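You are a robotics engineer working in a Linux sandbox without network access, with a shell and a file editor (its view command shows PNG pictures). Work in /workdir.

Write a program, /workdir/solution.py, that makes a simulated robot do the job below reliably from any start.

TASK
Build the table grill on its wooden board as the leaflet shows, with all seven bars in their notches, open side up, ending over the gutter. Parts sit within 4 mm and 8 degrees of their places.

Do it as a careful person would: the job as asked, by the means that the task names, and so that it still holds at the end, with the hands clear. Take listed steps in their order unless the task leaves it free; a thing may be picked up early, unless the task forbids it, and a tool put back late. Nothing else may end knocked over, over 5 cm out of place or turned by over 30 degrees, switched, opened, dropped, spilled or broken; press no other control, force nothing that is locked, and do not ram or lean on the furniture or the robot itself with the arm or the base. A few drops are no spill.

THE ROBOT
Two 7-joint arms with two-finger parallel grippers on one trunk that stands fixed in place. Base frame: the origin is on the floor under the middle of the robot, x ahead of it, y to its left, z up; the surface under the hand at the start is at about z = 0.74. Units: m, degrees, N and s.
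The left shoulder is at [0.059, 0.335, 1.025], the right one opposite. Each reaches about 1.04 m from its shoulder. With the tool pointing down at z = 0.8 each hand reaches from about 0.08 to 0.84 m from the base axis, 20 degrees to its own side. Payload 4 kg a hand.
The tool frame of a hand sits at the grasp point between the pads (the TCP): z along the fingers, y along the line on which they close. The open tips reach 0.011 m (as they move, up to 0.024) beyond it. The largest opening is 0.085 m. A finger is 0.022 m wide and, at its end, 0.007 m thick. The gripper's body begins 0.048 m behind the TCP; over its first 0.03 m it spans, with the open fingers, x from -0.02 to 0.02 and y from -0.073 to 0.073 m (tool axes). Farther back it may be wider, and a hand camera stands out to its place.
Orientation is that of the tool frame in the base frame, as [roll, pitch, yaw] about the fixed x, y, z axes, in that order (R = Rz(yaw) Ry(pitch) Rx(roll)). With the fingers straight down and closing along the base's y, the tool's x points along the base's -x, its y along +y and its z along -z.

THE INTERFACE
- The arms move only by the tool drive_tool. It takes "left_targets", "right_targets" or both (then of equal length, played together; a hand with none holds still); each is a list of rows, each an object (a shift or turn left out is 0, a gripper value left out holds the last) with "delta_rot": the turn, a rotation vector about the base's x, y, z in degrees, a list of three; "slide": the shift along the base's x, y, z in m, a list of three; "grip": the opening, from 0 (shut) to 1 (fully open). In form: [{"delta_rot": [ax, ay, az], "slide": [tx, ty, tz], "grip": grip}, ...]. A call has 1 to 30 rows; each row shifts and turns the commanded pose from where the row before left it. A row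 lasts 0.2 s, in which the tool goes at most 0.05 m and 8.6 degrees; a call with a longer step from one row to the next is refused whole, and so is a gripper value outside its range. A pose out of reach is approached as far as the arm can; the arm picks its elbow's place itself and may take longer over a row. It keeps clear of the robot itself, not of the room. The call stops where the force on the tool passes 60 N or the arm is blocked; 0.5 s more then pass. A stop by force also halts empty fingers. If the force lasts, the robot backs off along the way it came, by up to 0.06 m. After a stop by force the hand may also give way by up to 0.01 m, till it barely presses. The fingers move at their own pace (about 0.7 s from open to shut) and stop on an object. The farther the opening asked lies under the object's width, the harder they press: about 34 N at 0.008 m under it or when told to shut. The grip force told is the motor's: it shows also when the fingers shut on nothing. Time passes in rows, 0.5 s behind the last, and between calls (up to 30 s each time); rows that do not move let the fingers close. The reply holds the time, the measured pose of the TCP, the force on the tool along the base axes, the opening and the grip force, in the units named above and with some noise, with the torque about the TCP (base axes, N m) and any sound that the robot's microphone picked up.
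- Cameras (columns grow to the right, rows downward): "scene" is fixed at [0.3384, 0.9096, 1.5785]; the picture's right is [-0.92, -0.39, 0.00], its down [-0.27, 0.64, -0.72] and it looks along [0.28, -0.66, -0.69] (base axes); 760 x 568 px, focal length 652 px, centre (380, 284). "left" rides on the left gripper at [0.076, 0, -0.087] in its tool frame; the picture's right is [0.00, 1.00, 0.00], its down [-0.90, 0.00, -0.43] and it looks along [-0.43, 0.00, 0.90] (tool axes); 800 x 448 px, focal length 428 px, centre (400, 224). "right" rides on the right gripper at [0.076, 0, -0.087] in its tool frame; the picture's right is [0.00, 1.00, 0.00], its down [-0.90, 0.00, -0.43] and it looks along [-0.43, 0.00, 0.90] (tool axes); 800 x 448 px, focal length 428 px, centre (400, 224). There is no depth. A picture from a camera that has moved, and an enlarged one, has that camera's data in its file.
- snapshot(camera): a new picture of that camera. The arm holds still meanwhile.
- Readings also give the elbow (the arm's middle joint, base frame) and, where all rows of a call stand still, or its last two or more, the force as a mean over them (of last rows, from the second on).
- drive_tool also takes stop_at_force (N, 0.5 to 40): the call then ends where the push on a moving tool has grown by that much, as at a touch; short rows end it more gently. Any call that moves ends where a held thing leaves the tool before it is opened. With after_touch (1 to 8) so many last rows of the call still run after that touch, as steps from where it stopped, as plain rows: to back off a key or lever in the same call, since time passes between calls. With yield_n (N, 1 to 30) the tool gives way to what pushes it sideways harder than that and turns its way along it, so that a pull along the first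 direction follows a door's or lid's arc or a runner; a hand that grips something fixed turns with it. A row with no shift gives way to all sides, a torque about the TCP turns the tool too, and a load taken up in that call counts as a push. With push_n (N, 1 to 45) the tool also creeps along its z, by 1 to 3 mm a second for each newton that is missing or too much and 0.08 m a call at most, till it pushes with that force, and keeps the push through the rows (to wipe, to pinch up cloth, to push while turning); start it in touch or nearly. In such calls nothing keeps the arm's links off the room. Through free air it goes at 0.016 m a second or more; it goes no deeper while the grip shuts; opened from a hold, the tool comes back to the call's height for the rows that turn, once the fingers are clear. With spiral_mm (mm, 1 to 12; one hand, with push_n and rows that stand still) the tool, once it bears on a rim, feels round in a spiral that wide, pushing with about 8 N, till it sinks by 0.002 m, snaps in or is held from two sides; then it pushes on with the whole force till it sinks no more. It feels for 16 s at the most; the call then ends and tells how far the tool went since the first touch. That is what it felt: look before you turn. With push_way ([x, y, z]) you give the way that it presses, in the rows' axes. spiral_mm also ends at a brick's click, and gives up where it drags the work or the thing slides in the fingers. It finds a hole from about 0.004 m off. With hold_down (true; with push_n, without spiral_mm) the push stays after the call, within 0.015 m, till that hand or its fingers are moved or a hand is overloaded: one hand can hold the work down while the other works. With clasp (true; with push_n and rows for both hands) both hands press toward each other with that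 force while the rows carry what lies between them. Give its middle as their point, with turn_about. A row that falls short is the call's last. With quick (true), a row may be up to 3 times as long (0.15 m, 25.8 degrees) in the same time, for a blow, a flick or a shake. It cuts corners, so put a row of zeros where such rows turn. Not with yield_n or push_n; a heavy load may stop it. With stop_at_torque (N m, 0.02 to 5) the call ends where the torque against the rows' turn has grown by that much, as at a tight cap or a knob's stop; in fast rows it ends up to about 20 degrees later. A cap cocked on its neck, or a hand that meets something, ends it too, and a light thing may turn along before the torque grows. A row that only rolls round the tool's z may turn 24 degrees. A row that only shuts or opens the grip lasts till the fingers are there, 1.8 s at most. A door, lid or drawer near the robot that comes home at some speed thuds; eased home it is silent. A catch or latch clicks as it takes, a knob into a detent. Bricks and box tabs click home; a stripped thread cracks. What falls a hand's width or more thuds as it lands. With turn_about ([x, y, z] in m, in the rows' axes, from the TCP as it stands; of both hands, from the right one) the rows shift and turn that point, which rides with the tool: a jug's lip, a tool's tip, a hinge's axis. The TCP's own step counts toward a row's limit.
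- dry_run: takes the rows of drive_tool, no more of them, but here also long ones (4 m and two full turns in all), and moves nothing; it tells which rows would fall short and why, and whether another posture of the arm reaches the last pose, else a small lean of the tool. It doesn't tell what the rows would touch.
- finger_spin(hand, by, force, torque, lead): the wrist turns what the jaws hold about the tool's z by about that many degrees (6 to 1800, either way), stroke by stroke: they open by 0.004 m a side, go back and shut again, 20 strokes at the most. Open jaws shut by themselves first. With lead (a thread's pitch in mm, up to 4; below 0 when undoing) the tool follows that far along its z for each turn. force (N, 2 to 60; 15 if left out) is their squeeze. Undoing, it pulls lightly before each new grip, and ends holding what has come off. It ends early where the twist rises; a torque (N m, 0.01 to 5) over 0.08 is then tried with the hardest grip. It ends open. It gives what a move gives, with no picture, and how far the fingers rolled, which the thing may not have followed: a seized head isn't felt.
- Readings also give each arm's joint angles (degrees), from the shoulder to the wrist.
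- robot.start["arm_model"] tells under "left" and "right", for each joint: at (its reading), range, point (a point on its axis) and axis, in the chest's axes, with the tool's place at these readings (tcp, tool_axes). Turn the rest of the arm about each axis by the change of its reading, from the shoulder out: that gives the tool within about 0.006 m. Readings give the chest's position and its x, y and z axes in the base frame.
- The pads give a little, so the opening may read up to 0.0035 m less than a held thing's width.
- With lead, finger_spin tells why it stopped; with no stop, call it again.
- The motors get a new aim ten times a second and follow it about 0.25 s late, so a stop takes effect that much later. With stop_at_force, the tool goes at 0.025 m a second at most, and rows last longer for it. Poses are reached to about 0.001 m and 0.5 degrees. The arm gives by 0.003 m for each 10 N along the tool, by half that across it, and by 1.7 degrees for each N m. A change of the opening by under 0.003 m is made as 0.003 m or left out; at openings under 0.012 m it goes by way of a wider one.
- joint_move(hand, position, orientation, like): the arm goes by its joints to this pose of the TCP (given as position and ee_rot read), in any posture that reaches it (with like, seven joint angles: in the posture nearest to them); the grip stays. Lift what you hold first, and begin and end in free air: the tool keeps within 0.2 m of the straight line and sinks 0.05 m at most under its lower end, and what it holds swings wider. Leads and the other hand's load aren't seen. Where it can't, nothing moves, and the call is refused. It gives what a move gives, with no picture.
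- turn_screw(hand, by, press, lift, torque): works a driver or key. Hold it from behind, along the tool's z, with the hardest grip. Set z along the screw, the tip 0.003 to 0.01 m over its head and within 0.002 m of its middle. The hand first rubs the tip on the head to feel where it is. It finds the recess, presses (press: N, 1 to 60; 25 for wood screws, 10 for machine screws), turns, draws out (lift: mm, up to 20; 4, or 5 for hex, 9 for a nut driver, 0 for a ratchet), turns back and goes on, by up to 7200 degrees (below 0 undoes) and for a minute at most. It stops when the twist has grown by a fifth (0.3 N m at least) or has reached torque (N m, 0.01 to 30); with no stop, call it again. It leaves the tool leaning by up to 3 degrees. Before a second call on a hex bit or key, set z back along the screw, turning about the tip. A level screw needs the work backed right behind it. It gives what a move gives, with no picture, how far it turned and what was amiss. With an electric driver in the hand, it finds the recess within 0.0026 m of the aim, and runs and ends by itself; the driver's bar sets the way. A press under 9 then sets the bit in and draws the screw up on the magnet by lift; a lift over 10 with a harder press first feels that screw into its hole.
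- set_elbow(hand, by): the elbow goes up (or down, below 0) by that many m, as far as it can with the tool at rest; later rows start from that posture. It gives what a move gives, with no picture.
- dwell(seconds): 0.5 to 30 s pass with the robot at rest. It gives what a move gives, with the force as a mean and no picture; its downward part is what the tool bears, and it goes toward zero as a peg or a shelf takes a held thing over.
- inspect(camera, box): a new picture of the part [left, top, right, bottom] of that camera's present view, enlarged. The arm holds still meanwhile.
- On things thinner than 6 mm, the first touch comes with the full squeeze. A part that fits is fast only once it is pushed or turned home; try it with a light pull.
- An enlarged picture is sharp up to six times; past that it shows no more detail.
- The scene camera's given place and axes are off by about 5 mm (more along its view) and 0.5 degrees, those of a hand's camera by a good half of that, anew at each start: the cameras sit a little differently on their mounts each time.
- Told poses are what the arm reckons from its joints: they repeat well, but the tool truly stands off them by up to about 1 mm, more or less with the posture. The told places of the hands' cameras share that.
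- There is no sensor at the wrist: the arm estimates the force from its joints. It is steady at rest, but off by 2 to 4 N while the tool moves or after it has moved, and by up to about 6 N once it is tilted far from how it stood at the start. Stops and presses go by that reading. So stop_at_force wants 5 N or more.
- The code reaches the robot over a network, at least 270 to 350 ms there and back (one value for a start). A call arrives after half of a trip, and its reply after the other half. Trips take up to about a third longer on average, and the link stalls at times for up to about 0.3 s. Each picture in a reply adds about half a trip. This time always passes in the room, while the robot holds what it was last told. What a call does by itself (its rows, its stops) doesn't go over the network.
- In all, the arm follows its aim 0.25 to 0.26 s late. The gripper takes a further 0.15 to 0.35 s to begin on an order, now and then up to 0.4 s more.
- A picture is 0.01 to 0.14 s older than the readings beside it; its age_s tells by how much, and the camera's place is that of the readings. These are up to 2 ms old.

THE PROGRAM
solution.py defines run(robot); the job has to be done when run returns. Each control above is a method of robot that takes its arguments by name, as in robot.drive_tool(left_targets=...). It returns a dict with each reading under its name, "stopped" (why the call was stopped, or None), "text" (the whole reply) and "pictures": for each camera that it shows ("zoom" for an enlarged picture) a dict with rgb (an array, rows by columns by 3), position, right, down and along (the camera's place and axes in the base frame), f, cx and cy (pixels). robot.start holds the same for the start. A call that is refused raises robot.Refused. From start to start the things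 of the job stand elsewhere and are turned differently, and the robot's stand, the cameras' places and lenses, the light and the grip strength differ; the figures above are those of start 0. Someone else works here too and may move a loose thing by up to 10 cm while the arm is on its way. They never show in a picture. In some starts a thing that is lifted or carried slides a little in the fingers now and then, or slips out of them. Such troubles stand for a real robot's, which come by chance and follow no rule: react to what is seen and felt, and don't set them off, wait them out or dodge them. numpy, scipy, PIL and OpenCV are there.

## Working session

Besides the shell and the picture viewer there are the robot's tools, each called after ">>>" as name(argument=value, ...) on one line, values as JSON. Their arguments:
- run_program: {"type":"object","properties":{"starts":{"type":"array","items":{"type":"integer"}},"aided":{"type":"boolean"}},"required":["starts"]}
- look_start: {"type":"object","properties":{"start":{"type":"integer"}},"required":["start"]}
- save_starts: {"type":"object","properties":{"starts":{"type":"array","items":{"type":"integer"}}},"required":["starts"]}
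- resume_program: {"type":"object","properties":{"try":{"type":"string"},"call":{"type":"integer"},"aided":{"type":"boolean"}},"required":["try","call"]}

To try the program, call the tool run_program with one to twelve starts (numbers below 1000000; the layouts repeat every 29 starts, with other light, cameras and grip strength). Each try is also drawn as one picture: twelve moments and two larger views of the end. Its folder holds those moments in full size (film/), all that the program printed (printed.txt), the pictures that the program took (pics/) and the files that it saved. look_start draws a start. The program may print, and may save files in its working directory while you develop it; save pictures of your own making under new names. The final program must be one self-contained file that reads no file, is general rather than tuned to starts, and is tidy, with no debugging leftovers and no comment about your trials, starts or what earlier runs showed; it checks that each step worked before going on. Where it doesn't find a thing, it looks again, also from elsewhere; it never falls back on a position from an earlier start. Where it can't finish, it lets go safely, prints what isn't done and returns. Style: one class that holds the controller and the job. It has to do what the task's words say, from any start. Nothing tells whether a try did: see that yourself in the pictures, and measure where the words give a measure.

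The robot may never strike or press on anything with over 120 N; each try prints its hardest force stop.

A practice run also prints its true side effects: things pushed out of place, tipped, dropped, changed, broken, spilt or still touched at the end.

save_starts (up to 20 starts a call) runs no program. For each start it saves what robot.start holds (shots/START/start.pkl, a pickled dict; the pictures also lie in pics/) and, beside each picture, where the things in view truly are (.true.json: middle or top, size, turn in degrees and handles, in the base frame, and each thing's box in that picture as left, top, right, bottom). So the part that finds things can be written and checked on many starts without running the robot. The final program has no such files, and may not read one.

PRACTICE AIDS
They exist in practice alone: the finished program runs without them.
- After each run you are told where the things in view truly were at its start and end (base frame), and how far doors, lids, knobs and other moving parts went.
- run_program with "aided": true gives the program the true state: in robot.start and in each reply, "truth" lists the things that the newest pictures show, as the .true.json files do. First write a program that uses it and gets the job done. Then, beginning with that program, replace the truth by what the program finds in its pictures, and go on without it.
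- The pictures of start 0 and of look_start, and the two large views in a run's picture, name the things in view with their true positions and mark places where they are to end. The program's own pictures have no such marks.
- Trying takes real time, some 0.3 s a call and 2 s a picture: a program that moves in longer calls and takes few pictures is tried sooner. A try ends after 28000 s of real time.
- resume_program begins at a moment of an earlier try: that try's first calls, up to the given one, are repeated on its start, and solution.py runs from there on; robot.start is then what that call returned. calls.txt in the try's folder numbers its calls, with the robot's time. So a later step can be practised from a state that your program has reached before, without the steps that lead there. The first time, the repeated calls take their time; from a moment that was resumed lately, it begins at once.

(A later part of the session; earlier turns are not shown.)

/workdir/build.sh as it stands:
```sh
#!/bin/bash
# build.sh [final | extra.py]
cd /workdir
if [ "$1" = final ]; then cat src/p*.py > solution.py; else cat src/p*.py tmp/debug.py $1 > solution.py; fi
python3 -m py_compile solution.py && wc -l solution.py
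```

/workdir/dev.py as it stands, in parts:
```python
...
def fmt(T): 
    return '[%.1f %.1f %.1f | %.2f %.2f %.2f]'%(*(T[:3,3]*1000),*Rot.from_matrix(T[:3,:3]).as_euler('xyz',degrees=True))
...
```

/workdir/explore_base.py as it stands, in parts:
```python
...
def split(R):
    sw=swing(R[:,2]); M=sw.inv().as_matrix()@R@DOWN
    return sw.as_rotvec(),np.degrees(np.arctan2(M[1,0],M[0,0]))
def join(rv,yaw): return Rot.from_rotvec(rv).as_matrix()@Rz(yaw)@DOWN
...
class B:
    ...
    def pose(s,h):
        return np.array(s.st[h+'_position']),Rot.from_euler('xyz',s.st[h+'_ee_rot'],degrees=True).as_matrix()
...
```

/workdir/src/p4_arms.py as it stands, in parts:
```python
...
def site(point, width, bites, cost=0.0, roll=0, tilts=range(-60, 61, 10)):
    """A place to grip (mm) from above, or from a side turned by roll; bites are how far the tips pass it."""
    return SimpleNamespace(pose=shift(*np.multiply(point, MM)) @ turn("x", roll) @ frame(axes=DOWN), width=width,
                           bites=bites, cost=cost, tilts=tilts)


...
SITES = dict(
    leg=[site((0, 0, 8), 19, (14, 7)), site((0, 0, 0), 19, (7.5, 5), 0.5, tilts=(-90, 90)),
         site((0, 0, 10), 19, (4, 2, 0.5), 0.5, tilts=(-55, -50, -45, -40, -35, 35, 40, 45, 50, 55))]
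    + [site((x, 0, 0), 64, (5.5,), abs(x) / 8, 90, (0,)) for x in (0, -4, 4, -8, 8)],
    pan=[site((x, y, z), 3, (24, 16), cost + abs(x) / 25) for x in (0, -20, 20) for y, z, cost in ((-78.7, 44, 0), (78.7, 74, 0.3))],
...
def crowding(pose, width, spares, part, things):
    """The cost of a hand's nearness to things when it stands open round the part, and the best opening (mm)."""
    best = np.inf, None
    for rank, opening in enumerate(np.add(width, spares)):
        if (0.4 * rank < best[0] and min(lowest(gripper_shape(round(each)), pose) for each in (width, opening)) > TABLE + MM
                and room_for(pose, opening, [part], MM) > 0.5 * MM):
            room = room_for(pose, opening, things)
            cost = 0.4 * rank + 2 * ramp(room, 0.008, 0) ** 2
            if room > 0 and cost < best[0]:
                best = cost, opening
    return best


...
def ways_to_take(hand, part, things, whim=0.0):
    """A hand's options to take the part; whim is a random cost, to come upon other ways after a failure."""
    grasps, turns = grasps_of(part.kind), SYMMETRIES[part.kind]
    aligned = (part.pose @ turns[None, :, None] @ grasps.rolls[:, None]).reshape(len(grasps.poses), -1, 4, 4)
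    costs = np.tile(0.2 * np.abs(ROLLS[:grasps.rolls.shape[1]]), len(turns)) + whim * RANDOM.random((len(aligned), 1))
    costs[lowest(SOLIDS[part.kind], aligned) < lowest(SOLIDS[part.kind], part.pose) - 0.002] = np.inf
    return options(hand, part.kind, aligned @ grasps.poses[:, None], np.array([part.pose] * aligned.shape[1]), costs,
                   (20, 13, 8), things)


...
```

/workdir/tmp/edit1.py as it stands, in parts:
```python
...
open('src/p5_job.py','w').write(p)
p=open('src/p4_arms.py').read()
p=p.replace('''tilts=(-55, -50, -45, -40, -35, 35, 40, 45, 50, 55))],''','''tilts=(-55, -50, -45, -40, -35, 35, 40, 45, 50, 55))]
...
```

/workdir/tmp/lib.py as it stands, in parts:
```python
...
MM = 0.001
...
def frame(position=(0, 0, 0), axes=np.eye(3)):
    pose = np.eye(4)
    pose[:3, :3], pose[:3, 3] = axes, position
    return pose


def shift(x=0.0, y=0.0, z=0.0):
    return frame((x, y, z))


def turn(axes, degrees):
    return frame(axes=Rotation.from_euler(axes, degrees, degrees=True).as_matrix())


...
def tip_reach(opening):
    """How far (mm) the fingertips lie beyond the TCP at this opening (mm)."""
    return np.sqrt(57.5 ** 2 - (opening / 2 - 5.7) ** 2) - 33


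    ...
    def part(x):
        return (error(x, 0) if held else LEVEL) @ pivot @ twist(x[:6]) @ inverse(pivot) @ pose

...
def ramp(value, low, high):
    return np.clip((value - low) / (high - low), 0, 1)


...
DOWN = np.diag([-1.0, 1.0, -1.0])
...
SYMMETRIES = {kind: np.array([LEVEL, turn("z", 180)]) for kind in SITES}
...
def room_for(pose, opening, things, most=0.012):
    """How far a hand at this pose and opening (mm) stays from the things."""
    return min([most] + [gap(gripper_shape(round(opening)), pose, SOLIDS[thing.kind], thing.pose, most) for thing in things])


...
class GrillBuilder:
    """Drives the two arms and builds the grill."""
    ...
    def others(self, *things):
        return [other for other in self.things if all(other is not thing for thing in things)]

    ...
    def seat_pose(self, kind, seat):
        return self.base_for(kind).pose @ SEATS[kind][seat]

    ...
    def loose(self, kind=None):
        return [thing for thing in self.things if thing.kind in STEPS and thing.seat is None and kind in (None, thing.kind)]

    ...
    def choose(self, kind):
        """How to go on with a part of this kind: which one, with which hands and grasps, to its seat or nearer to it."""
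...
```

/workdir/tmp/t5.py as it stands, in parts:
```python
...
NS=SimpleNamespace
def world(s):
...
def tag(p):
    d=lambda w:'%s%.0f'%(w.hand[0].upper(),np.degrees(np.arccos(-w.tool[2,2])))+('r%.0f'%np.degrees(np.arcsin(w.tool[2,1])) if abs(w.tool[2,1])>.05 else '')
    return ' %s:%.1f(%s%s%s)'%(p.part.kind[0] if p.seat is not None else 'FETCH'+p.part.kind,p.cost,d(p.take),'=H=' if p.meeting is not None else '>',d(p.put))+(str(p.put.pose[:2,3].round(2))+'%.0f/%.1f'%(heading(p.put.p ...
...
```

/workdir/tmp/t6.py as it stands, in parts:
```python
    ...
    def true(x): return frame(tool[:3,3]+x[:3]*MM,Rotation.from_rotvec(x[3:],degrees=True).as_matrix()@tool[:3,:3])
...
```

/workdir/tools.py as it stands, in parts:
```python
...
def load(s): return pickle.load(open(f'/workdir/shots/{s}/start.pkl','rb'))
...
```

View /workdir/tmp/m1.png

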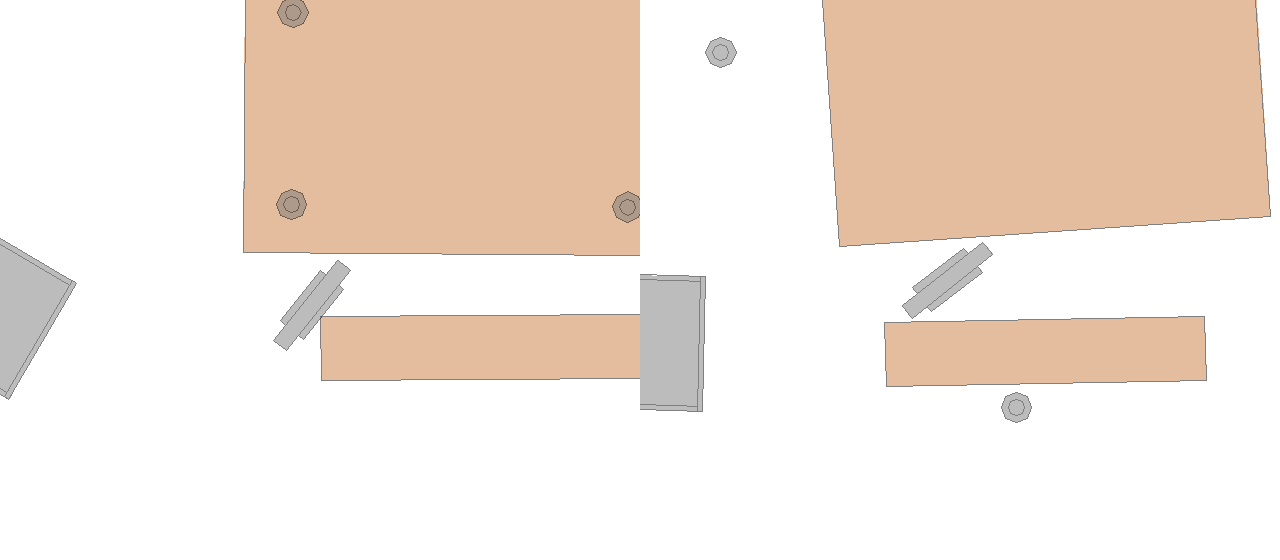

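```bash
cd /workdir; cat > tmp/t12.py <<'EOF'
from t5 import *
W=pickle.load(open('runs/013_start14/world.pkl','rb')); b=GrillBuilder(NS(start={})); b.things=W['things']; b.area=W['area']; ims=[]
for b in (b,world(5)):
    for leg in [t for t in b.loose('leg') if t.pose[2,3]<.76]:
        for z in (0,3,-3,8,-8,14,-14,18,-18):
          row=[]
          for bite in (5,3,1.5):
            for op in (27,24):
              best=-99
              for tilt in (90,80,100,70,110):
                g=shift(z=z*MM)@frame(axes=DOWN)@turn('y',tilt)@shift(z=(bite-tip_reach(19))*MM)
                T=[leg.pose@s@g for s in SYMMETRIES['leg'][:24]]; T=[t for t in T if t[2,2]<-.9 and abs(t[2,1])<.3]
                best=max([best]+[1e3*room_for(t,op,b.others(leg)) for t in T])
              row.append('%5.1f'%best)
          print('%3d'%z,*row)
EOF
./py tmp/t12.py; grep -n "leg" shots/5/pics/000_scene.true.json | head; python3 -c "
import json;print([ (t['name'],t['centre'],t['size'],t['yaw']) for t in json.load(open('/workdir/shots/5/pics/000_scene.true.json')) if 'leg' in t['name'] or 'board' in t['name']])"
```

```text
  0  -7.1  -6.6  -6.5  -6.4  -5.1  -5.6
  3  -7.2  -6.1  -6.8  -5.9  -6.0  -5.7
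 -3  -7.9  -7.0  -6.5  -6.6  -5.1  -5.6
  8  -7.4  -6.3  -6.7  -6.1  -5.3  -5.9
 -8  -6.7  -6.8  -6.9  -6.5  -6.5  -6.3
 14  -6.1  -6.6  -4.3  -4.8  -3.7  -3.5
-14  -3.3  -3.1  -3.6  -2.6  -3.6  -2.7
 18  -5.9  -5.1  -4.3  -4.3  -2.9  -3.5
-18  -3.1  -2.9  -2.9  -2.1  -2.6  -1.7
  0  -1.8  -0.7  -1.5  -0.4  -0.8  -0.6
  3  -2.6  -1.4  -1.4  -1.1  -1.3  -0.7
 -3  -1.8  -0.6  -0.9  -0.4  -0.8   0.3
  8  -2.6  -1.7  -2.4  -1.6  -2.1  -1.0
 -8  -2.6  -1.8  -2.2  -1.0  -1.4  -0.7
 14  -5.1  -4.9  -4.5  -4.1  -4.0  -2.9
-14  -5.4  -4.3  -4.6  -3.5  -4.0  -2.9
 18  -6.1  -6.2  -5.3  -4.7  -4.2  -3.6
-18  -7.6  -6.5  -6.9  -5.7  -6.3  -5.1
1:{"time_s": 0.0, "things": [{"name": "wooden grill board", "centre": [0.625, 0.047, 0.752], "size": [0.27, 0.18, 0.024], "yaw": -85.0, "tilt": 0, "foot_top_z": [0.74, 0.764], "box": [295, 174, 442, 288]}, {"name": "steel grill leg", "centre": [0.423, 0.064, 0.772], "size": [0.019, 0.019, 0.064], "yaw": -11.0, "tilt": 0, "foot_top_z": [0.74, 0.804], "box": [253, 225, 266, 254]}, {"name": "steel grill leg", "centre": [0.503, 0.107, 0.749], "size": [0.019, 0.019, 0.064], "yaw": -143.0, "tilt": 90, "foot_top_z": [0.736, 0.762], "box": [281, 217, 310, 232]}, {"name": "steel grill leg", "centre": [0.649, -0.139, 0.772], "size": [0.019, 0.019, 0.064], "yaw": -27.0, "tilt": 0, "foot_top_z": [0.74, 0.804], "box": [412, 261, 424, 291]}, {"name": "steel grill leg", "centre": [0.645, 0.249, 0.772], "size": [0.019, 0.019, 0.064], "yaw": 82.0, "tilt": 0, "foot_top_z": [0.74, 0.804]}, {"name": "black fire pan", "centre": [0.715, 0.446, 0.78], "size": [0.25, 0.192, 0.08], "yaw": 122.0, "tilt": 0, "foot_top_z": [0.74, 0.82], "box": [267, 85, 397, 137]}, {"name": "brown ember pan", "centre": [0.465, 0.345, 0.752], "size": [0.17, 0.084, 0.024], "yaw": -91.0, "tilt":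 0, "foot_top_z": [0.74, 0.764], "box": [218, 137, 269, 194]}, {"name": "brass grease gutter", "centre": [0.798, 0.065, 0.75], "size": [0.222, 0.026, 0.02], "yaw": -73.0, "tilt": 0, "foot_top_z": [0.74, 0.76], "box": [400, 170, 485, 231]}, {"name": "notched rail", "centre": [0.74, -0.29, 0.765], "size": [0.264, 0.004, 0.035], "yaw": -85.0, "tilt": 0, "foot_top_z": [0.748, 0.783], "box": [463, 269, 564, 386]}, {"name": "notched rail", "centre": [0.788, -0.286, 0.765], "size": [0.264, 0.004, 0.035], "yaw": -85.0, "tilt": 0, "foot_top_z": [0.748, 0.783], "box": [485, 260, 589, 373]}, {"name": "steel channel bar", "centre": [0.521, -0.141, 0.748], "size": [0.016, 0.164, 0.016], "yaw": -94.0, "tilt": 0, "foot_top_z": [0.74, 0.756], "box": [302, 290, 397, 324]}, {"name": "steel channel bar", "centre": [0.623, -0.497, 0.748], "size": [0.016, 0.164, 0.016], "yaw": -117.0, "tilt": 0, "foot_top_z": [0.74, 0.756], "box": [453, 448, 577, 471]}, {"name": "steel channel bar", "centre": [0.555, -0.188, 0.748], "size": [0.016, 0.164, 0.016], "yaw": -89.0, "tilt": 0, "foot_top_z": [0.74, 0.756], "box": [332, 300, 426, 341]}, {"name": "steel channel bar", "centre": [0.606, -0.245, 0.748], "size": [0.016, 0.164, 0.016], "yaw": 90.0, "tilt": 0, "foot_top_z": [0.74, 0.756], "box": [374, 314, 470, 356]}, {"name": "steel channel bar", "centre": [0.596, -0.306, 0.748], "size": [0.016, 0.164, 0.016], "yaw": -86.0, "tilt": 0, "foot_top_z": [0.74, 0.756], "box": [385, 339, 481, 390]}, {"name": "steel channel bar", "centre": [0.52, -0.348, 0.748], "size": [0.016, 0.164, 0.016], "yaw": -92.0, "tilt": 0, "foot_top_z": [0.74, 0.756], "box": [346, 378, 453, 424]}]}Traceback (most recent call last):
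  File "<string>", line 2, in <module>
    import json;print([ (t['name'],t['centre'],t['size'],t['yaw']) for t in json.load(open('/workdir/shots/5/pics/000_scene.true.json')) if 'leg' in t['name'] or 'board' in t['name']])
                                                                                                                                                     ~^^^^^^^^
TypeError: string indices must be integers, not 'str'
```

```bash
cd /workdir; python3 - <<'EOF'
p=open('src/p4_arms.py').read()
p=p.replace('''site((0, 0, 0), 19, (7.5, 5), 0.5, tilts=(-90, 90)),
''','''
''').replace('''leg=[site((0, 0, 8), 19, (14, 7)), 
''','''leg=[site((0, 0, 8), 19, (14, 7)),
''').replace('''    + [site((x, 0, 0), 64,''','''    + [site((0, 0, z), 19, (7.5, 5, 3), 0.5 + z / 15, tilts=(-90, 90)) for z in (0, 3, 14)]
    + [site((x, 0, 0), 64,''')
p=p.replace('''            cost = 0.4 * rank + 2 * ramp(room, 0.008, 0) ** 2
            if room > 0 and cost < best[0]:''','''            cost = 0.4 * rank + 2 * ramp(room, 0.008, 0) ** 2 + 6 * ramp(room, 0, -MM)
            if room > -MM and cost < best[0]:''').replace("(20, 13, 8), things)","(20, 13, 8, 5), things)")
open('src/p4_arms.py','w').write(p)
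EOF
sed -n '/^SITES/,/pan=/p' src/p4_arms.py; cat > tmp/t13.py <<'EOF'
from t5 import *
b=world(5); t0=time.time(); out=''
for _ in range(5):
    p=b.choose('leg'); out+=tag(p); print(p.take.opening,fmt(p.take.tool),time.time()-t0)
    if p.seat is None: p.part.pose=p.put.pose
    else: p.part.pose=b.seat_pose('leg',p.seat); p.part.seat=p.seat
print(out)
EOF
OMP_NUM_THREADS=1 ./py tmp/t13.py; ./build.sh
```

```text
SITES = dict(
    leg=[site((0, 0, 8), 19, (14, 7)),
         site((0, 0, 10), 19, (4, 2, 0.5), 0.5, tilts=(-55, -50, -45, -40, -35, 35, 40, 45, 50, 55))]
    + [site((0, 0, z), 19, (7.5, 5, 3), 0.5 + z / 15, tilts=(-90, 90)) for z in (0, 3, 14)]
    + [site((x, 0, 0), 64, (5.5,), abs(x) / 8, 90, (0,)) for x in (0, -4, 4, -8, 8)],
    pan=[site((x, y, z), 3, (24, 16), cost + abs(x) / 25) for x in (0, -20, 20) for y, z, cost in ((-78.7, 44, 0), (78.7, 74, 0.3))],
39 [647.5 249.7 790.4 | -180.00 0.00 -90.18] 0.15941786766052246
39 [645.5 -140.0 790.2 | 180.00 -10.00 30.25] 0.18242454528808594
39 [425.6 65.0 790.4 | -180.00 0.00 -135.04] 0.6053330898284912
24 [505.2 108.1 770.9 | 180.00 0.00 -51.87] 1.6311657428741455
39 [553.1 240.0 766.4 | 180.00 -45.00 0.00] 1.7209992408752441
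 l:0.0(L0>L0) l:0.1(R10>R10) l:0.0(L0>L0) FETCHleg:8.5(L0>L0)[0.58 0.24]0/2.1 l:2.1(L45>L45)
1558 solution.py
```

```bash
cd /workdir; sed -i 's/PYTHONPATH=\/workdir/OMP_NUM_THREADS=1 OPENBLAS_NUM_THREADS=1 PYTHONPATH=\/workdir/' py; cat py
```

```text
#!/bin/bash
cd /workdir; OMP_NUM_THREADS=1 OPENBLAS_NUM_THREADS=1 PYTHONPATH=/workdir:$PYTHONPATH exec python3 "$@"
```

>>> run_program(starts=[0,2,3,5,6,7,11,12], aided=true)

```text
start 0: the program ran to its end; ended at 1231 s after 509 calls; force stops 0; side effects: asado bar3 is still touched; picture: runs/014_start0/film.png
truly, at the start (base frame, m): wooden grill board middle [0.639, 0.139, 0.752], turned 109.0 degrees; steel grill leg middle [0.431, 0.265, 0.772], turned 55.0 degrees; steel grill leg middle [0.478, 0.282, 0.772], turned 113.0 degrees; steel grill leg middle [0.442, -0.177, 0.772], turned 3.0 degrees; steel grill leg middle [0.423, 0.077, 0.772], turned 170.0 degrees; black fire pan middle [0.707, 0.467, 0.78], turned 162.0 degrees; brown ember pan middle [0.496, 0.46, 0.752], turned -87.0 degrees; brass grease gutter middle [0.806, -0.043, 0.75], turned -88.0 degrees; notched rail middle [0.692, -0.192, 0.765], turned -87.0 degrees; notched rail middle [0.74, -0.19, 0.765], turned -87.0 degrees; steel channel bar middle [0.547, -0.138, 0.748], turned 69.0 degrees; steel channel bar middle [0.405, -0.031, 0.748], turned 179.0 degrees; steel channel bar middle [0.548, -0.058, 0.748], turned -93.0 degrees; steel channel bar middle [0.555, -0.202, 0.748], turned -89.0 degrees; steel channel bar middle [0.502, -0.246, 0.748], turned -83.0 degrees; steel channel bar middle [0.534, -0.301, 0.748], turned -89.0 degrees
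truly, at the end (base frame, m): wooden grill board middle [0.639, 0.139, 0.752], turned 109.0 degrees; steel grill leg middle [0.549, 0.219, 0.784], turned -16.0 degrees; steel grill leg middle [0.662, 0.258, 0.784], turned 42.0 degrees; steel grill leg middle [0.617, 0.02, 0.784], turned 37.0 degrees; steel grill leg middle [0.73, 0.058, 0.784], turned 115.0 degrees; black fire pan middle [0.625, 0.134, 0.844], turned -71.0 degrees; brown ember pan middle [0.641, 0.139, 0.819], turned 109.0 degrees; brass grease gutter middle [0.55, 0.11, 0.841], turned -71.0 degrees; notched rail middle [0.686, 0.154, 0.851], turned -71.0 degrees; notched rail middle [0.595, 0.123, 0.851], turned -71.0 degrees; steel channel bar middle [0.547, -0.138, 0.748], turned 69.0 degrees; steel channel bar middle [0.61, 0.198, 0.868], turned -71.0 degrees; steel channel bar middle [0.468, -0.015, 0.952], turned -147.0 degrees; steel channel bar middle [0.555, -0.202, 0.748], turned -89.0 degrees; steel channel bar middle [0.621, 0.169, 0.871], turned -71.0 degrees; steel channel bar middle [0.633, 0.138, 0.871], turned 109.0 degrees
407 TROUBLE place the gutter does not go into its seat
729 TROUBLE travel the left hand does not get to its place
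785 TROUBLE pick the bar is not where it was
961 TROUBLE choose no bar can be found and reached
1133 TROUBLE pick the bar is not where it was
1224 TROUBLE hand_over the bar is not between the fingers
1225 TROUBLE drive stopped in row 4 (right hand): the held thing left the tool; the commanded pose is now the measured one
1231 TROUBLE drive stopped in row 15 (left hand): the arm was blocked (hand on the other arm); the commanded pose is now the meas
not done: bar, bar, bar
end 1231.0 seated 13

start 2: the program ran to its end; ended at 496 s after 215 calls; force stops 0; side effects: asado gutter is still touched; picture: runs/014_start2/film.png
truly, at the start (base frame, m): wooden grill board middle [0.59, -0.013, 0.752], turned -89.0 degrees; steel grill leg middle [0.425, -0.094, 0.772], turned 2.0 degrees; steel grill leg middle [0.65, -0.211, 0.772], turned 77.0 degrees; steel grill leg middle [0.461, -0.13, 0.772], turned 48.0 degrees; steel grill leg middle [0.413, -0.205, 0.772], turned -27.0 degrees; black fire pan middle [0.672, 0.393, 0.78], turned 90.0 degrees; brown ember pan middle [0.481, 0.423, 0.752], turned -87.0 degrees; brass grease gutter middle [0.737, -0.013, 0.75], turned -88.0 degrees; notched rail middle [0.709, -0.345, 0.765], turned -83.0 degrees; notched rail middle [0.757, -0.339, 0.765], turned -83.0 degrees; steel channel bar middle [0.534, -0.175, 0.748], turned -89.0 degrees; steel channel bar middle [0.53, -0.225, 0.748], turned -91.0 degrees; steel channel bar middle [0.517, -0.267, 0.748], turned -94.0 degrees; steel channel bar middle [0.51, -0.314, 0.748], turned -90.0 degrees; steel channel bar middle [0.522, -0.36, 0.748], turned -89.0 degrees; steel channel bar middle [0.536, -0.412, 0.748], turned -85.0 degrees
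truly, at the end (base frame, m): wooden grill board middle [0.59, -0.013, 0.752], turned -89.0 degrees; steel grill leg middle [0.53, -0.118, 0.784], turned 3.0 degrees; steel grill leg middle [0.65, -0.118, 0.784], turned 168.0 degrees; steel grill leg middle [0.648, 0.092, 0.784], turned -12.0 degrees; steel grill leg middle [0.528, 0.091, 0.784], turned -86.0 degrees; black fire pan middle [0.572, -0.014, 0.844], turned -89.0 degrees; brown ember pan middle [0.589, -0.014, 0.819], turned 90.0 degrees; brass grease gutter middle [0.569, 0.094, 1.011], turned -21.0 degrees; notched rail middle [0.709, -0.345, 0.765], turned -83.0 degrees; notched rail middle [0.757, -0.339, 0.765], turned -83.0 degrees; steel channel bar middle [0.534, -0.175, 0.748], turned -89.0 degrees; steel channel bar middle [0.53, -0.225, 0.748], turned -91.0 degrees; steel channel bar middle [0.517, -0.267, 0.748], turned -94.0 degrees; steel channel bar middle [0.51, -0.314, 0.748], turned -90.0 degrees; steel channel bar middle [0.522, -0.36, 0.748], turned -89.0 degrees; steel channel bar middle [0.536, -0.412, 0.748], turned -85.0 degrees
336 TROUBLE pick the hand met something on its way to the gutter
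488 TROUBLE hand_over the gutter is not between the fingers
490 TROUBLE drive stopped in row 6 (left hand): the held thing left the tool; the commanded pose is now the measured one
495 TROUBLE drive stopped in row 11 (left hand): the arm was blocked; the commanded pose is now the measured one
not done: gutter, rail, rail, bar, bar, bar, bar, bar, bar, bar
end 495.4 seated 6

start 3: the program ran to its end; ended at 605 s after 251 calls; force stops 0; side effects: asado box is still touched; picture: runs/014_start3/film.png
truly, at the start (base frame, m): wooden grill board middle [0.619, -0.009, 0.752], turned -90.0 degrees; steel grill leg middle [0.501, 0.013, 0.772], turned -95.0 degrees; steel grill leg middle [0.685, 0.216, 0.772], turned -121.0 degrees; steel grill leg middle [0.494, 0.129, 0.772], turned -86.0 degrees; steel grill leg middle [0.473, -0.115, 0.772], turned 12.0 degrees; black fire pan middle [0.795, 0.414, 0.78], turned 96.0 degrees; brown ember pan middle [0.604, 0.344, 0.752], turned -107.0 degrees; brass grease gutter middle [0.762, -0.031, 0.75], turned -80.0 degrees; notched rail middle [0.685, -0.299, 0.765], turned -96.0 degrees; notched rail middle [0.733, -0.305, 0.765], turned -96.0 degrees; steel channel bar middle [0.56, -0.182, 0.748], turned -89.0 degrees; steel channel bar middle [0.506, -0.232, 0.748], turned -91.0 degrees; steel channel bar middle [0.534, -0.265, 0.748], turned -90.0 degrees; steel channel bar middle [0.515, -0.32, 0.748], turned -102.0 degrees; steel channel bar middle [0.582, -0.558, 0.748], turned -127.0 degrees; steel channel bar middle [0.48, -0.396, 0.748], turned 79.0 degrees
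truly, at the end (base frame, m): wooden grill board middle [0.619, -0.009, 0.752], turned -90.0 degrees; steel grill leg middle [0.56, -0.115, 0.784], turned -4.0 degrees; steel grill leg middle [0.678, 0.096, 0.784], turned -135.0 degrees; steel grill leg middle [0.558, 0.095, 0.784], turned -176.0 degrees; steel grill leg middle [0.68, -0.113, 0.784], turned 103.0 degrees; black fire pan middle [0.602, -0.01, 0.844], turned -89.0 degrees; brown ember pan middle [0.618, -0.009, 0.819], turned -89.0 degrees; brass grease gutter middle [0.762, -0.032, 0.75], turned -80.0 degrees; notched rail middle [0.685, -0.299, 0.765], turned -96.0 degrees; notched rail middle [0.733, -0.305, 0.765], turned -96.0 degrees; steel channel bar middle [0.56, -0.182, 0.748], turned -89.0 degrees; steel channel bar middle [0.506, -0.232, 0.748], turned -91.0 degrees; steel channel bar middle [0.534, -0.265, 0.748], turned -90.0 degrees; steel channel bar middle [0.515, -0.32, 0.748], turned -102.0 degrees; steel channel bar middle [0.582, -0.558, 0.748], turned -127.0 degrees; steel channel bar middle [0.48, -0.396, 0.748], turned 79.0 degrees
417 TROUBLE settle the left hand does not get to its place
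488 TROUBLE pick the hand met something on its way to the gutter
548 TROUBLE pick the hand met something on its way to the gutter
604 TROUBLE pick the hand met something on its way to the gutter
not done: gutter, rail, rail, bar, bar, bar, bar, bar, bar, bar
end 604.4 seated 6

start 5: the program ran to its end; ended at 291 s after 126 calls; force stops 0; side effects: none; picture: runs/014_start5/film.png
truly, at the start (base frame, m): wooden grill board middle [0.625, 0.047, 0.752], turned -85.0 degrees; steel grill leg middle [0.423, 0.064, 0.772], turned -11.0 degrees; steel grill leg middle [0.503, 0.107, 0.749], turned -143.0 degrees; steel grill leg middle [0.649, -0.139, 0.772], turned -27.0 degrees; steel grill leg middle [0.645, 0.249, 0.772], turned 82.0 degrees; black fire pan middle [0.715, 0.446, 0.78], turned 122.0 degrees; brown ember pan middle [0.465, 0.345, 0.752], turned -91.0 degrees; brass grease gutter middle [0.798, 0.065, 0.75], turned -73.0 degrees; notched rail middle [0.74, -0.29, 0.765], turned -85.0 degrees; notched rail middle [0.788, -0.286, 0.765], turned -85.0 degrees; steel channel bar middle [0.521, -0.141, 0.748], turned -94.0 degrees; steel channel bar middle [0.623, -0.497, 0.748], turned -117.0 degrees; steel channel bar middle [0.555, -0.188, 0.748], turned -89.0 degrees; steel channel bar middle [0.606, -0.245, 0.748], turned 90.0 degrees; steel channel bar middle [0.596, -0.306, 0.748], turned -86.0 degrees; steel channel bar middle [0.52, -0.348, 0.748], turned -92.0 degrees
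truly, at the end (base frame, m): wooden grill board middle [0.625, 0.047, 0.752], turned -85.0 degrees; steel grill leg middle [0.574, -0.062, 0.784], turned -66.0 degrees; steel grill leg middle [0.503, 0.107, 0.749], turned -143.0 degrees; steel grill leg middle [0.694, -0.053, 0.784], turned -38.0 degrees; steel grill leg middle [0.677, 0.157, 0.784], turned 117.0 degrees; black fire pan middle [0.715, 0.446, 0.78], turned 122.0 degrees; brown ember pan middle [0.465, 0.345, 0.752], turned -91.0 degrees; brass grease gutter middle [0.798, 0.065, 0.75], turned -73.0 degrees; notched rail middle [0.74, -0.29, 0.765], turned -85.0 degrees; notched rail middle [0.788, -0.286, 0.765], turned -85.0 degrees; steel channel bar middle [0.521, -0.141, 0.748], turned -94.0 degrees; steel channel bar middle [0.623, -0.497, 0.748], turned -117.0 degrees; steel channel bar middle [0.555, -0.188, 0.748], turned -89.0 degrees; steel channel bar middle [0.606, -0.245, 0.748], turned 90.0 degrees; steel channel bar middle [0.596, -0.306, 0.748], turned -86.0 degrees; steel channel bar middle [0.52, -0.348, 0.748], turned -92.0 degrees
179 TROUBLE pick the leg is not where it was
230 TROUBLE pick the leg is not where it was
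solution.py:1533: UserWarning: Gimbal lock detected. Setting third angle to zero since it is not possible to uniquely determine all angles.
  if after: after(self, r, *a, **k)
251 TROUBLE choose no leg can be found and reached
290 TROUBLE choose no leg can be found and reached
not done: leg, pan, ember, gutter, rail, rail, bar, bar, bar, bar, bar, bar, bar
end 289.6 seated 3

start 6: the program ran to its end; ended at 684 s after 329 calls; force stops 0; side effects: asado bar2 is still touched; picture: runs/014_start6/film.png
truly, at the start (base frame, m): wooden grill board middle [0.709, 0.053, 0.752], turned -89.0 degrees; steel grill leg middle [0.512, 0.419, 0.772], turned 74.0 degrees; steel grill leg middle [0.627, 0.224, 0.772], turned 125.0 degrees; steel grill leg middle [0.707, -0.118, 0.772], turned -173.0 degrees; steel grill leg middle [0.59, 0.136, 0.772], turned 173.0 degrees; black fire pan middle [0.765, 0.457, 0.78], turned 22.0 degrees; brown ember pan middle [0.547, 0.3, 0.752], turned -95.0 degrees; brass grease gutter middle [0.851, 0.009, 0.75], turned 87.0 degrees; notched rail middle [0.757, -0.269, 0.765], turned -94.0 degrees; notched rail middle [0.805, -0.273, 0.765], turned -94.0 degrees; steel channel bar middle [0.576, -0.112, 0.748], turned -89.0 degrees; steel channel bar middle [0.576, -0.187, 0.748], turned -87.0 degrees; steel channel bar middle [0.7, -0.258, 0.748], turned -5.0 degrees; steel channel bar middle [0.466, -0.204, 0.748], turned 180.0 degrees; steel channel bar middle [0.556, -0.324, 0.748], turned -95.0 degrees; steel channel bar middle [0.608, -0.471, 0.748], turned 119.0 degrees
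truly, at the end (base frame, m): wooden grill board middle [0.709, 0.053, 0.752], turned -89.0 degrees; steel grill leg middle [0.65, -0.053, 0.784], turned 91.0 degrees; steel grill leg middle [0.767, 0.158, 0.784], turned -160.0 degrees; steel grill leg middle [0.77, -0.052, 0.784], turned 129.0 degrees; steel grill leg middle [0.648, 0.157, 0.784], turned 126.0 degrees; black fire pan middle [0.693, 0.052, 0.844], turned -89.0 degrees; brown ember pan middle [0.708, 0.052, 0.819], turned -89.0 degrees; brass grease gutter middle [0.615, 0.051, 0.841], turned 91.0 degrees; notched rail middle [0.757, 0.052, 0.851], turned -89.0 degrees; notched rail middle [0.661, 0.052, 0.851], turned -89.0 degrees; steel channel bar middle [0.576, -0.112, 0.748], turned -89.0 degrees; steel channel bar middle [0.697, 0.111, 0.907], turned -89.0 degrees; steel channel bar middle [0.698, 0.151, 0.868], turned -90.0 degrees; steel channel bar middle [0.466, -0.204, 0.748], turned 180.0 degrees; steel channel bar middle [0.556, -0.324, 0.748], turned -95.0 degrees; steel channel bar middle [0.608, -0.471, 0.748], turned 119.0 degrees
181 TROUBLE drive stopped in row 4 (left hand): the held thing left the tool; the commanded pose is now the measured one
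684 TROUBLE check_hold the bar is not between the fingers
Traceback (most recent call last):
  File "solution.py", line 1451, in run
    self.back_off()
    ~~~~~~~~~~~~~^^
  File "solution.py", line 1527, in g
    try: r = f(self, *a, **k)
             ~^^^^^^^^^^^^^^^
  File "solution.py", line 1382, in back_off
    if self.off(hold.hand, hold.origin @ inverse(hold.held)) > 5:
                           ~~~~~~~~~~~~^~~~~~~~~~~~~~~~~~~~
ValueError: matmul: Input operand 0 does not have enough dimensions (has 0, gufunc core with signature (n?,k),(k,m?)->(n?,m?) requires 1)
end 683.5 seated 10

start 7: the program ran to its end; ended at 772 s after 328 calls; force stops 0; side effects: asado bar5 is still touched; picture: runs/014_start7/film.png
truly, at the start (base frame, m): wooden grill board middle [0.596, 0.154, 0.752], turned -89.0 degrees; steel grill leg middle [0.52, 0.341, 0.772], turned -72.0 degrees; steel grill leg middle [0.412, 0.183, 0.772], turned -103.0 degrees; steel grill leg middle [0.624, -0.094, 0.772], turned -104.0 degrees; steel grill leg middle [0.576, -0.093, 0.772], turned 158.0 degrees; black fire pan middle [0.676, 0.498, 0.78], turned 9.0 degrees; brown ember pan middle [0.48, 0.46, 0.752], turned -90.0 degrees; brass grease gutter middle [0.793, 0.205, 0.75], turned -90.0 degrees; notched rail middle [0.687, -0.159, 0.765], turned -90.0 degrees; notched rail middle [0.735, -0.158, 0.765], turned -90.0 degrees; steel channel bar middle [0.552, -0.036, 0.748], turned -92.0 degrees; steel channel bar middle [0.688, -0.393, 0.748], turned 39.0 degrees; steel channel bar middle [0.827, -0.143, 0.748], turned -158.0 degrees; steel channel bar middle [0.572, -0.148, 0.748], turned 76.0 degrees; steel channel bar middle [0.534, -0.205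, 0.748], turned -91.0 degrees; steel channel bar middle [0.564, -0.26, 0.748], turned -98.0 degrees
truly, at the end (base frame, m): wooden grill board middle [0.596, 0.154, 0.752], turned -89.0 degrees; steel grill leg middle [0.654, 0.261, 0.784], turned -72.0 degrees; steel grill leg middle [0.533, 0.258, 0.784], turned 169.0 degrees; steel grill leg middle [0.659, 0.051, 0.784], turned -73.0 degrees; steel grill leg middle [0.539, 0.047, 0.784], turned 175.0 degrees; black fire pan middle [0.579, 0.154, 0.844], turned -89.0 degrees; brown ember pan middle [0.596, 0.155, 0.819], turned 92.0 degrees; brass grease gutter middle [0.501, 0.152, 0.841], turned -88.0 degrees; notched rail middle [0.644, 0.156, 0.851], turned -89.0 degrees; notched rail middle [0.547, 0.152, 0.851], turned -89.0 degrees; steel channel bar middle [0.552, -0.036, 0.748], turned -92.0 degrees; steel channel bar middle [0.577, 0.263, 0.867], turned -70.0 degrees; steel channel bar middle [0.572, -0.148, 0.748], turned 76.0 degrees; steel channel bar middle [0.584, 0.23, 0.892], turned -73.0 degrees; steel channel bar middle [0.564, -0.26, 0.748], turned -98.0 degrees; steel channel bar middle [0.496, -0.41, 0.748], turned -149.0 degrees
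338 TROUBLE check_hold the gutter is not between the fingers
575 TROUBLE drive stopped in row 5 (left hand): the held thing left the tool; the commanded pose is now the measured one
772 TROUBLE settle the left hand does not get to its place
Traceback (most recent call last):
  File "solution.py", line 1451, in run
    self.back_off()
    ~~~~~~~~~~~~~^^
  File "solution.py", line 1527, in g
    try: r = f(self, *a, **k)
             ~^^^^^^^^^^^^^^^
  File "solution.py", line 1382, in back_off
    if self.off(hold.hand, hold.origin @ inverse(hold.held)) > 5:
                           ~~~~~~~~~~~~^~~~~~~~~~~~~~~~~~~~
ValueError: matmul: Input operand 0 does not have enough dimensions (has 0, gufunc core with signature (n?,k),(k,m?)->(n?,m?) requires 1)
end 771.9 seated 10

start 11: the program ran to its end; ended at 587 s after 245 calls; force stops 0; side effects: asado gutter is still touched; picture: runs/014_start11/film.png
truly, at the start (base frame, m): wooden grill board middle [0.636, -0.01, 0.752], turned -90.0 degrees; steel grill leg middle [0.514, 0.119, 0.772], turned 165.0 degrees; steel grill leg middle [0.705, 0.241, 0.772], turned -166.0 degrees; steel grill leg middle [0.424, -0.16, 0.772], turned 97.0 degrees; steel grill leg middle [0.518, -0.363, 0.772], turned 26.0 degrees; black fire pan middle [0.731, 0.405, 0.78], turned -165.0 degrees; brown ember pan middle [0.498, 0.246, 0.752], turned -82.0 degrees; brass grease gutter middle [0.755, 0.0, 0.75], turned -90.0 degrees; notched rail middle [0.683, -0.319, 0.765], turned -83.0 degrees; notched rail middle [0.73, -0.313, 0.765], turned -83.0 degrees; steel channel bar middle [0.551, -0.18, 0.748], turned -86.0 degrees; steel channel bar middle [0.526, -0.22, 0.748], turned -91.0 degrees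; steel channel bar middle [0.534, -0.265, 0.748], turned -90.0 degrees; steel channel bar middle [0.542, -0.322, 0.748], turned -94.0 degrees; steel channel bar middle [0.414, -0.335, 0.748], turned 0.0 degrees; steel channel bar middle [0.521, -0.406, 0.748], turned -86.0 degrees
truly, at the end (base frame, m): wooden grill board middle [0.636, -0.01, 0.752], turned -90.0 degrees; steel grill leg middle [0.576, -0.115, 0.784], turned 179.0 degrees; steel grill leg middle [0.697, 0.094, 0.784], turned -136.0 degrees; steel grill leg middle [0.696, -0.116, 0.784], turned 67.0 degrees; steel grill leg middle [0.576, 0.095, 0.784], turned -4.0 degrees; black fire pan middle [0.62, -0.01, 0.844], turned -90.0 degrees; brown ember pan middle [0.637, -0.01, 0.819], turned -90.0 degrees; brass grease gutter middle [0.769, 0.097, 0.75], turned -90.0 degrees; notched rail middle [0.683, -0.319, 0.765], turned -83.0 degrees; notched rail middle [0.73, -0.313, 0.765], turned -83.0 degrees; steel channel bar middle [0.551, -0.18, 0.748], turned -86.0 degrees; steel channel bar middle [0.526, -0.22, 0.748], turned -91.0 degrees; steel channel bar middle [0.534, -0.265, 0.748], turned -90.0 degrees; steel channel bar middle [0.542, -0.322, 0.748], turned -94.0 degrees; steel channel bar middle [0.414, -0.335, 0.748], turned 0.0 degrees; steel channel bar middle [0.521, -0.406, 0.748], turned -86.0 degrees
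245 TROUBLE check_hold the gutter is not between the fingers
396 TROUBLE check_hold the gutter is not between the fingers
461 TROUBLE check_hold the gutter is not between the fingers
524 TROUBLE check_hold the gutter is not between the fingers
587 TROUBLE check_hold the gutter is not between the fingers
not done: gutter, rail, rail, bar, bar, bar, bar, bar, bar, bar
end 587.0 seated 6

start 12: the program ran to its end; ended at 581 s after 273 calls; force stops 0; side effects: asado box is still touched; asado gutter is still touched; picture: runs/014_start12/film.png
truly, at the start (base frame, m): wooden grill board middle [0.591, 0.144, 0.752], turned -89.0 degrees; steel grill leg middle [0.41, 0.094, 0.772], turned -15.0 degrees; steel grill leg middle [0.414, 0.054, 0.772], turned -96.0 degrees; steel grill leg middle [0.636, 0.36, 0.772], turned 92.0 degrees; steel grill leg middle [0.458, 0.292, 0.772], turned -84.0 degrees; black fire pan middle [0.734, 0.527, 0.78], turned -26.0 degrees; brown ember pan middle [0.485, 0.424, 0.752], turned -109.0 degrees; brass grease gutter middle [0.781, 0.076, 0.75], turned -110.0 degrees; notched rail middle [0.75, -0.183, 0.765], turned -86.0 degrees; notched rail middle [0.797, -0.18, 0.765], turned -86.0 degrees; steel channel bar middle [0.513, -0.025, 0.748], turned -84.0 degrees; steel channel bar middle [0.532, -0.067, 0.748], turned -89.0 degrees; steel channel bar middle [0.533, -0.111, 0.748], turned -96.0 degrees; steel channel bar middle [0.412, -0.177, 0.748], turned -4.0 degrees; steel channel bar middle [0.528, -0.213, 0.748], turned -83.0 degrees; steel channel bar middle [0.689, -0.16, 0.748], turned -10.0 degrees
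truly, at the end (base frame, m): wooden grill board middle [0.591, 0.144, 0.752], turned -89.0 degrees; steel grill leg middle [0.535, 0.037, 0.785], turned -74.0 degrees; steel grill leg middle [0.655, 0.04, 0.785], turned -66.0 degrees; steel grill leg middle [0.651, 0.249, 0.784], turned 93.0 degrees; black fire pan middle [0.58, 0.143, 0.845], turned -89.0 degrees; brown ember pan middle [0.597, 0.142, 0.82], turned 91.0 degrees; brass grease gutter middle [0.497, 0.138, 0.86], turned -91.0 degrees; notched rail middle [0.75, -0.183, 0.765], turned -86.0 degrees; notched rail middle [0.797, -0.18, 0.765], turned -86.0 degrees; steel channel bar middle [0.513, -0.025, 0.748], turned -84.0 degrees; steel channel bar middle [0.532, -0.067, 0.748], turned -89.0 degrees; steel channel bar middle [0.533, -0.111, 0.748], turned -96.0 degrees; steel channel bar middle [0.412, -0.177, 0.748], turned -4.0 degrees; steel channel bar middle [0.528, -0.213, 0.748], turned -83.0 degrees; steel channel bar middle [0.689, -0.16, 0.748], turned -10.0 degrees; steel channel bar middle [0.608, -0.376, 0.748], turned 42.0 degrees
343 TROUBLE check_hold the gutter is not between the fingers
414 TROUBLE check_hold the gutter is not between the fingers
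579 TROUBLE place the gutter does not go into its seat
Traceback (most recent call last):
  File "solution.py", line 1451, in run
    self.back_off()
    ~~~~~~~~~~~~~^^
  File "solution.py", line 1527, in g
    try: r = f(self, *a, **k)
             ~^^^^^^^^^^^^^^^
  File "solution.py", line 1382, in back_off
    if self.off(hold.hand, hold.origin @ inverse(hold.held)) > 5:
                           ~~~~~~~~~~~~^~~~~~~~~~~~~~~~~~~~
ValueError: matmul: Input operand 0 does not have enough dimensions (has 0, gufunc core with signature (n?,k),(k,m?)->(n?,m?) requires 1)
end 579.2 seated 6
```

```bash
cd /workdir; cat > lg <<'EOF'
#!/bin/bash
# lg RUN START T0 T1 [width]
awk -v a=$3 -v b=$4 '$1>=a && $1<=b' /workdir/runs/$1_start$2/log.txt | grep -v " thing \|mounts" | sed 's/  */ /g; s/ own (.*//; s/-0\.0/0/g; s/\.0\b//g' | cut -c1-${5:-210}
EOF
chmod +x lg; grep -h "PLAN" runs/014_start11/log.txt | cut -c1-330 | tail -7; ./lg 014 11 225 250
```

```text
 211.1  PLAN gutter cost 8.5 seat None part [764.6 1.0 753.0|90.0 0.0 -89.9] take right [754.7 -51.6 774.0|180.0 -20.0 90.1] 20 25 put left [506.7 538.3 774.0|180.0 20.0 105.0] 32 meet [588.7 -5.0 939.0|90.0 0.0 -120.0] held [42.3 10.0 37.7|-90.0 20.0 180.0] cpu 19.2
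 264.2  PLAN pan cost 1.5 seat 0 part [735.1 389.4 740.0|0.0 0.0 -164.6] take left [714.2 465.3 792.3|180.0 0.0 15.4] 3 23 put left [557.7 -10.0 856.3|180.0 0.0 89.7] 15 meet False held [0.0 78.7 52.3|180.0 0.0 180.0] cpu 12.0
 337.1  PLAN ember cost 0.9 seat 0 part [499.1 246.6 740.0|0.0 0.0 98.6] take left [459.0 240.5 776.3|180.0 0.0 -81.4] 3 23 put left [595.7 -9.8 843.3|-180.0 0.0 -90.2] 15 meet False held [0.0 -40.5 36.3|180.0 0.0 0.0] cpu 0.4
 376.9  PLAN gutter cost 5.9 seat 0 part [775.6 99.6 753.0|90.0 0.0 -89.7] take left [765.3 152.2 774.0|180.0 -20.0 -89.7] 20 40 put right [529.9 -10.2 867.3|180.0 0.0 89.9] 14.5 meet [599.0 -2.7 1006.4|43.2 14.0 -20.0] held [42.3 -10.0 37.7|-90.0 -20.0 0.0] cpu 3.3
 419.0  PLAN gutter cost 6.4 seat 0 part [776.9 99.5 753.0|90.0 0.0 -89.9] take left [766.8 152.1 774.0|180.0 -20.0 -89.9] 20 40 put right [530.1 -9.5 867.3|180.0 0.0 89.8] 14.5 meet [599.0 -2.7 1006.4|-43.2 -14.0 160.0] held [42.3 -10.0 37.7|90.0 20.0 -180.0] cpu 5.2
 484.5  PLAN gutter cost 6.3 seat 0 part [777.8 97.7 753.0|90.0 0.0 -90.1] take left [767.9 150.3 774.0|180.0 -20.0 -90.1] 20 40 put right [530.1 -9.7 867.3|180.0 0.0 89.9] 14.5 meet [599.0 -2.7 1006.4|-43.2 -14.0 160.0] held [42.3 -10.0 37.7|90.0 20.0 -180.0] cpu 5.0
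 546.9  PLAN gutter cost 6.9 seat 0 part [778.2 97.8 753.0|90.0 0.0 -89.8] take left [768.1 150.4 774.0|180.0 -20.0 -89.8] 20 40 put right [530.1 -9.6 867.3|180.0 0.0 89.9] 14.5 meet [599.0 -2.7 1006.4|-43.2 -14.0 160.0] held [42.3 -10.0 37.7|90.0 20.0 -180.0] cpu 4.6
 235.9 drive r [750.3 -52.5 843.7|-179.7 -20.2 89.7] n15 err (0 0.3 -0.3|0.2 0.3 -0.3) w 44.9 F [-0.8 0.3 3. ] q [ 10 73 -25 23 5 80 73] 
 235.9 fit#21 gutter q 0.85 w 0.84 (0.5 3.6 0|0 0 -0.1) [765.1 4.6 753|90 0 -90] TRUE(-0 -5 -3 h-6)
 238.1 drive r [750.4 -52.6 844.1|-179.8 -20.2 89.7] w 24.8 F [-0.9 0. 3. ] 
 240.5 drive r [753.2 -48.7 814.2|179.9 -19.8 90.2] n7 err (-0.3 -0.3 0.2|-0.2 -0.1 0.2) w 24.8 F [-0.4 -0.2 1.2] 10 
 243.4 drive r [755 -47.7 773.2|180 -19.8 90.2] n9 err (0 0.3 -0.8|-0.2 0 0.2) w 24.8 F [-0.6 -0.4 1.7] 10 q [ 10 78 -25 24 5 74 74] 
 244.8 drive r [755 -47.7 773.5|180 -19.8 89.7] w 0 F [-0.2 -0.3 1.8] 
 244.8 TROUBLE in check_hold : the gutter is not between the fingers
 244.8 BACK_OFF
 247.2 drive r [751.3 -48.6 834|179.9 -19.8 89.7] n7 err (0.1 0.1 0.5|0 -0.1 0) w 0 F [-1.2 0.7 1.4] 
 247.2 SURVEY
```

```bash
cd /workdir; cat > sm.py <<'EOF'
import sys,re,glob
run=sys.argv[1]
for s in sys.argv[2:]:
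    out=[]
    for l in open(f'/workdir/runs/{run}_start{s}/log.txt'):
        t=l[:6].strip()
        if ' PLAN ' in l:
            m=re.search(r'PLAN (\w+) cost ([\d.]+) seat (\w+) part \[(\S+) (\S+) (\S+)\|(\S+) (\S+) (\S+)\] take (\w).* put (\w).* meet (\S)',l)
            k,c,seat,x,y,z,r,p,yw,a,b,mt=m.groups()
            odd='' if abs(float(r))<5 and abs(float(p))<5 else '<%s,%s>'%(r[:-2],p[:-2])
            out.append(f"{t[:-2]}:{k}{seat if seat!='None' else 'F'}{odd}{a.upper()}{'='+b.upper() if mt=='[' else ''}{float(c):.0f}")
        elif 'TROUBLE' in l: out.append(f"[{t[:-2]} {l.split(':',1)[1].strip()[:60]}]")
        elif 'MISFIT' in l: pass
    print(s,' '.join(out))
EOF
python3 sm.py 014 0 2 3 5 6 7 12
```

```text
0 21:leg3L0 85:leg1L0 122:leg2R0 170:leg0L0 214:pan0L1 262:ember0L1 305:gutter0R4 [406 the gutter does not go into its seat] 443:gutter0R4 511:rail0L5 575:rail1R1 627:bar0<90,-0>R=L4 702:bar1R5 [729 the left hand does not get to its place] 745:bar1<90,0>R=L6 [785 the bar is not where it was] 805:bar1L2 871:bar2<90,0>R=L7 [960 no bar can be found and reached] 1010:bar3<90,0>R=L6 1106:bar4<90,0>R=L6 [1133 the bar is not where it was] 1152:bar4<90,0>L=R6 [1223 the bar is not between the fingers] [1225 stopped in row 4 (right hand): the held thing left the tool;] [1231 stopped in row 15 (left hand): the arm was blocked (hand on ]
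2 21:leg3R0 91:leg1R0 127:leg2R0 158:leg0R0 192:pan0L0 257:ember0L1 305:gutter0R2 [336 the hand met something on its way to the gutter] 355:gutterF<180,0>L2 424:gutter0<-180,0>R=L8 [488 the gutter is not between the fingers] [490 stopped in row 6 (left hand): the held thing left the tool; ] [495 stopped in row 11 (left hand): the arm was blocked; the comm]
3 22:leg3R0 84:leg1L0 132:leg2R0 179:leg0L0 225:pan0L1 308:ember0L1 347:gutter0L4 [416 the left hand does not get to its place] 449:gutter0<-180,0>L=R16 [488 the hand met something on its way to the gutter] 508:gutter0<180,0>L=R11 [547 the hand met something on its way to the gutter] 566:gutter0<180,0>L=R10 [604 the hand met something on its way to the gutter]
5 23:leg3R0 87:leg1L0 135:leg2L0 173:leg0L0 [179 the leg is not where it was] 199:leg0R1 [230 the leg is not where it was] [251 no leg can be found and reached] [289 no leg can be found and reached]
6 23:leg1L0 104:leg3R0 153:leg0L0 [181 stopped in row 4 (left hand): the held thing left the tool; ] 199:leg0L0 254:leg2L0 291:gutterFL6 327:pan0L0 367:ember0L1 406:gutter0L1 452:rail0R4 520:rail1R2 571:bar0R1 618:bar1<90,0>R=L6 [683 the bar is not between the fingers]
7 21:leg1L0 85:leg3R0 130:leg0L0 178:leg2R0 225:pan0L0 278:ember0L1 322:gutter0<90,0>L=R7 [338 the gutter is not between the fingers] 360:gutter0L2 419:rail0R3 487:rail1R1 538:bar0L3 [575 stopped in row 5 (left hand): the held thing left the tool; ] 594:bar0L3 664:bar1<90,0>R=L6 [771 the left hand does not get to its place]
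12 21:leg1L0 86:leg3L0 124:leg0L0 156:leg2L0 188:pan0L0 253:ember0L1 309:gutter0<90,0>R=L6 [342 the gutter is not between the fingers] 364:gutter0<90,0>R=L6 [413 the gutter is not between the fingers] 436:gutter0<180,0>R=L7 [579 the gutter does not go into its seat]
```

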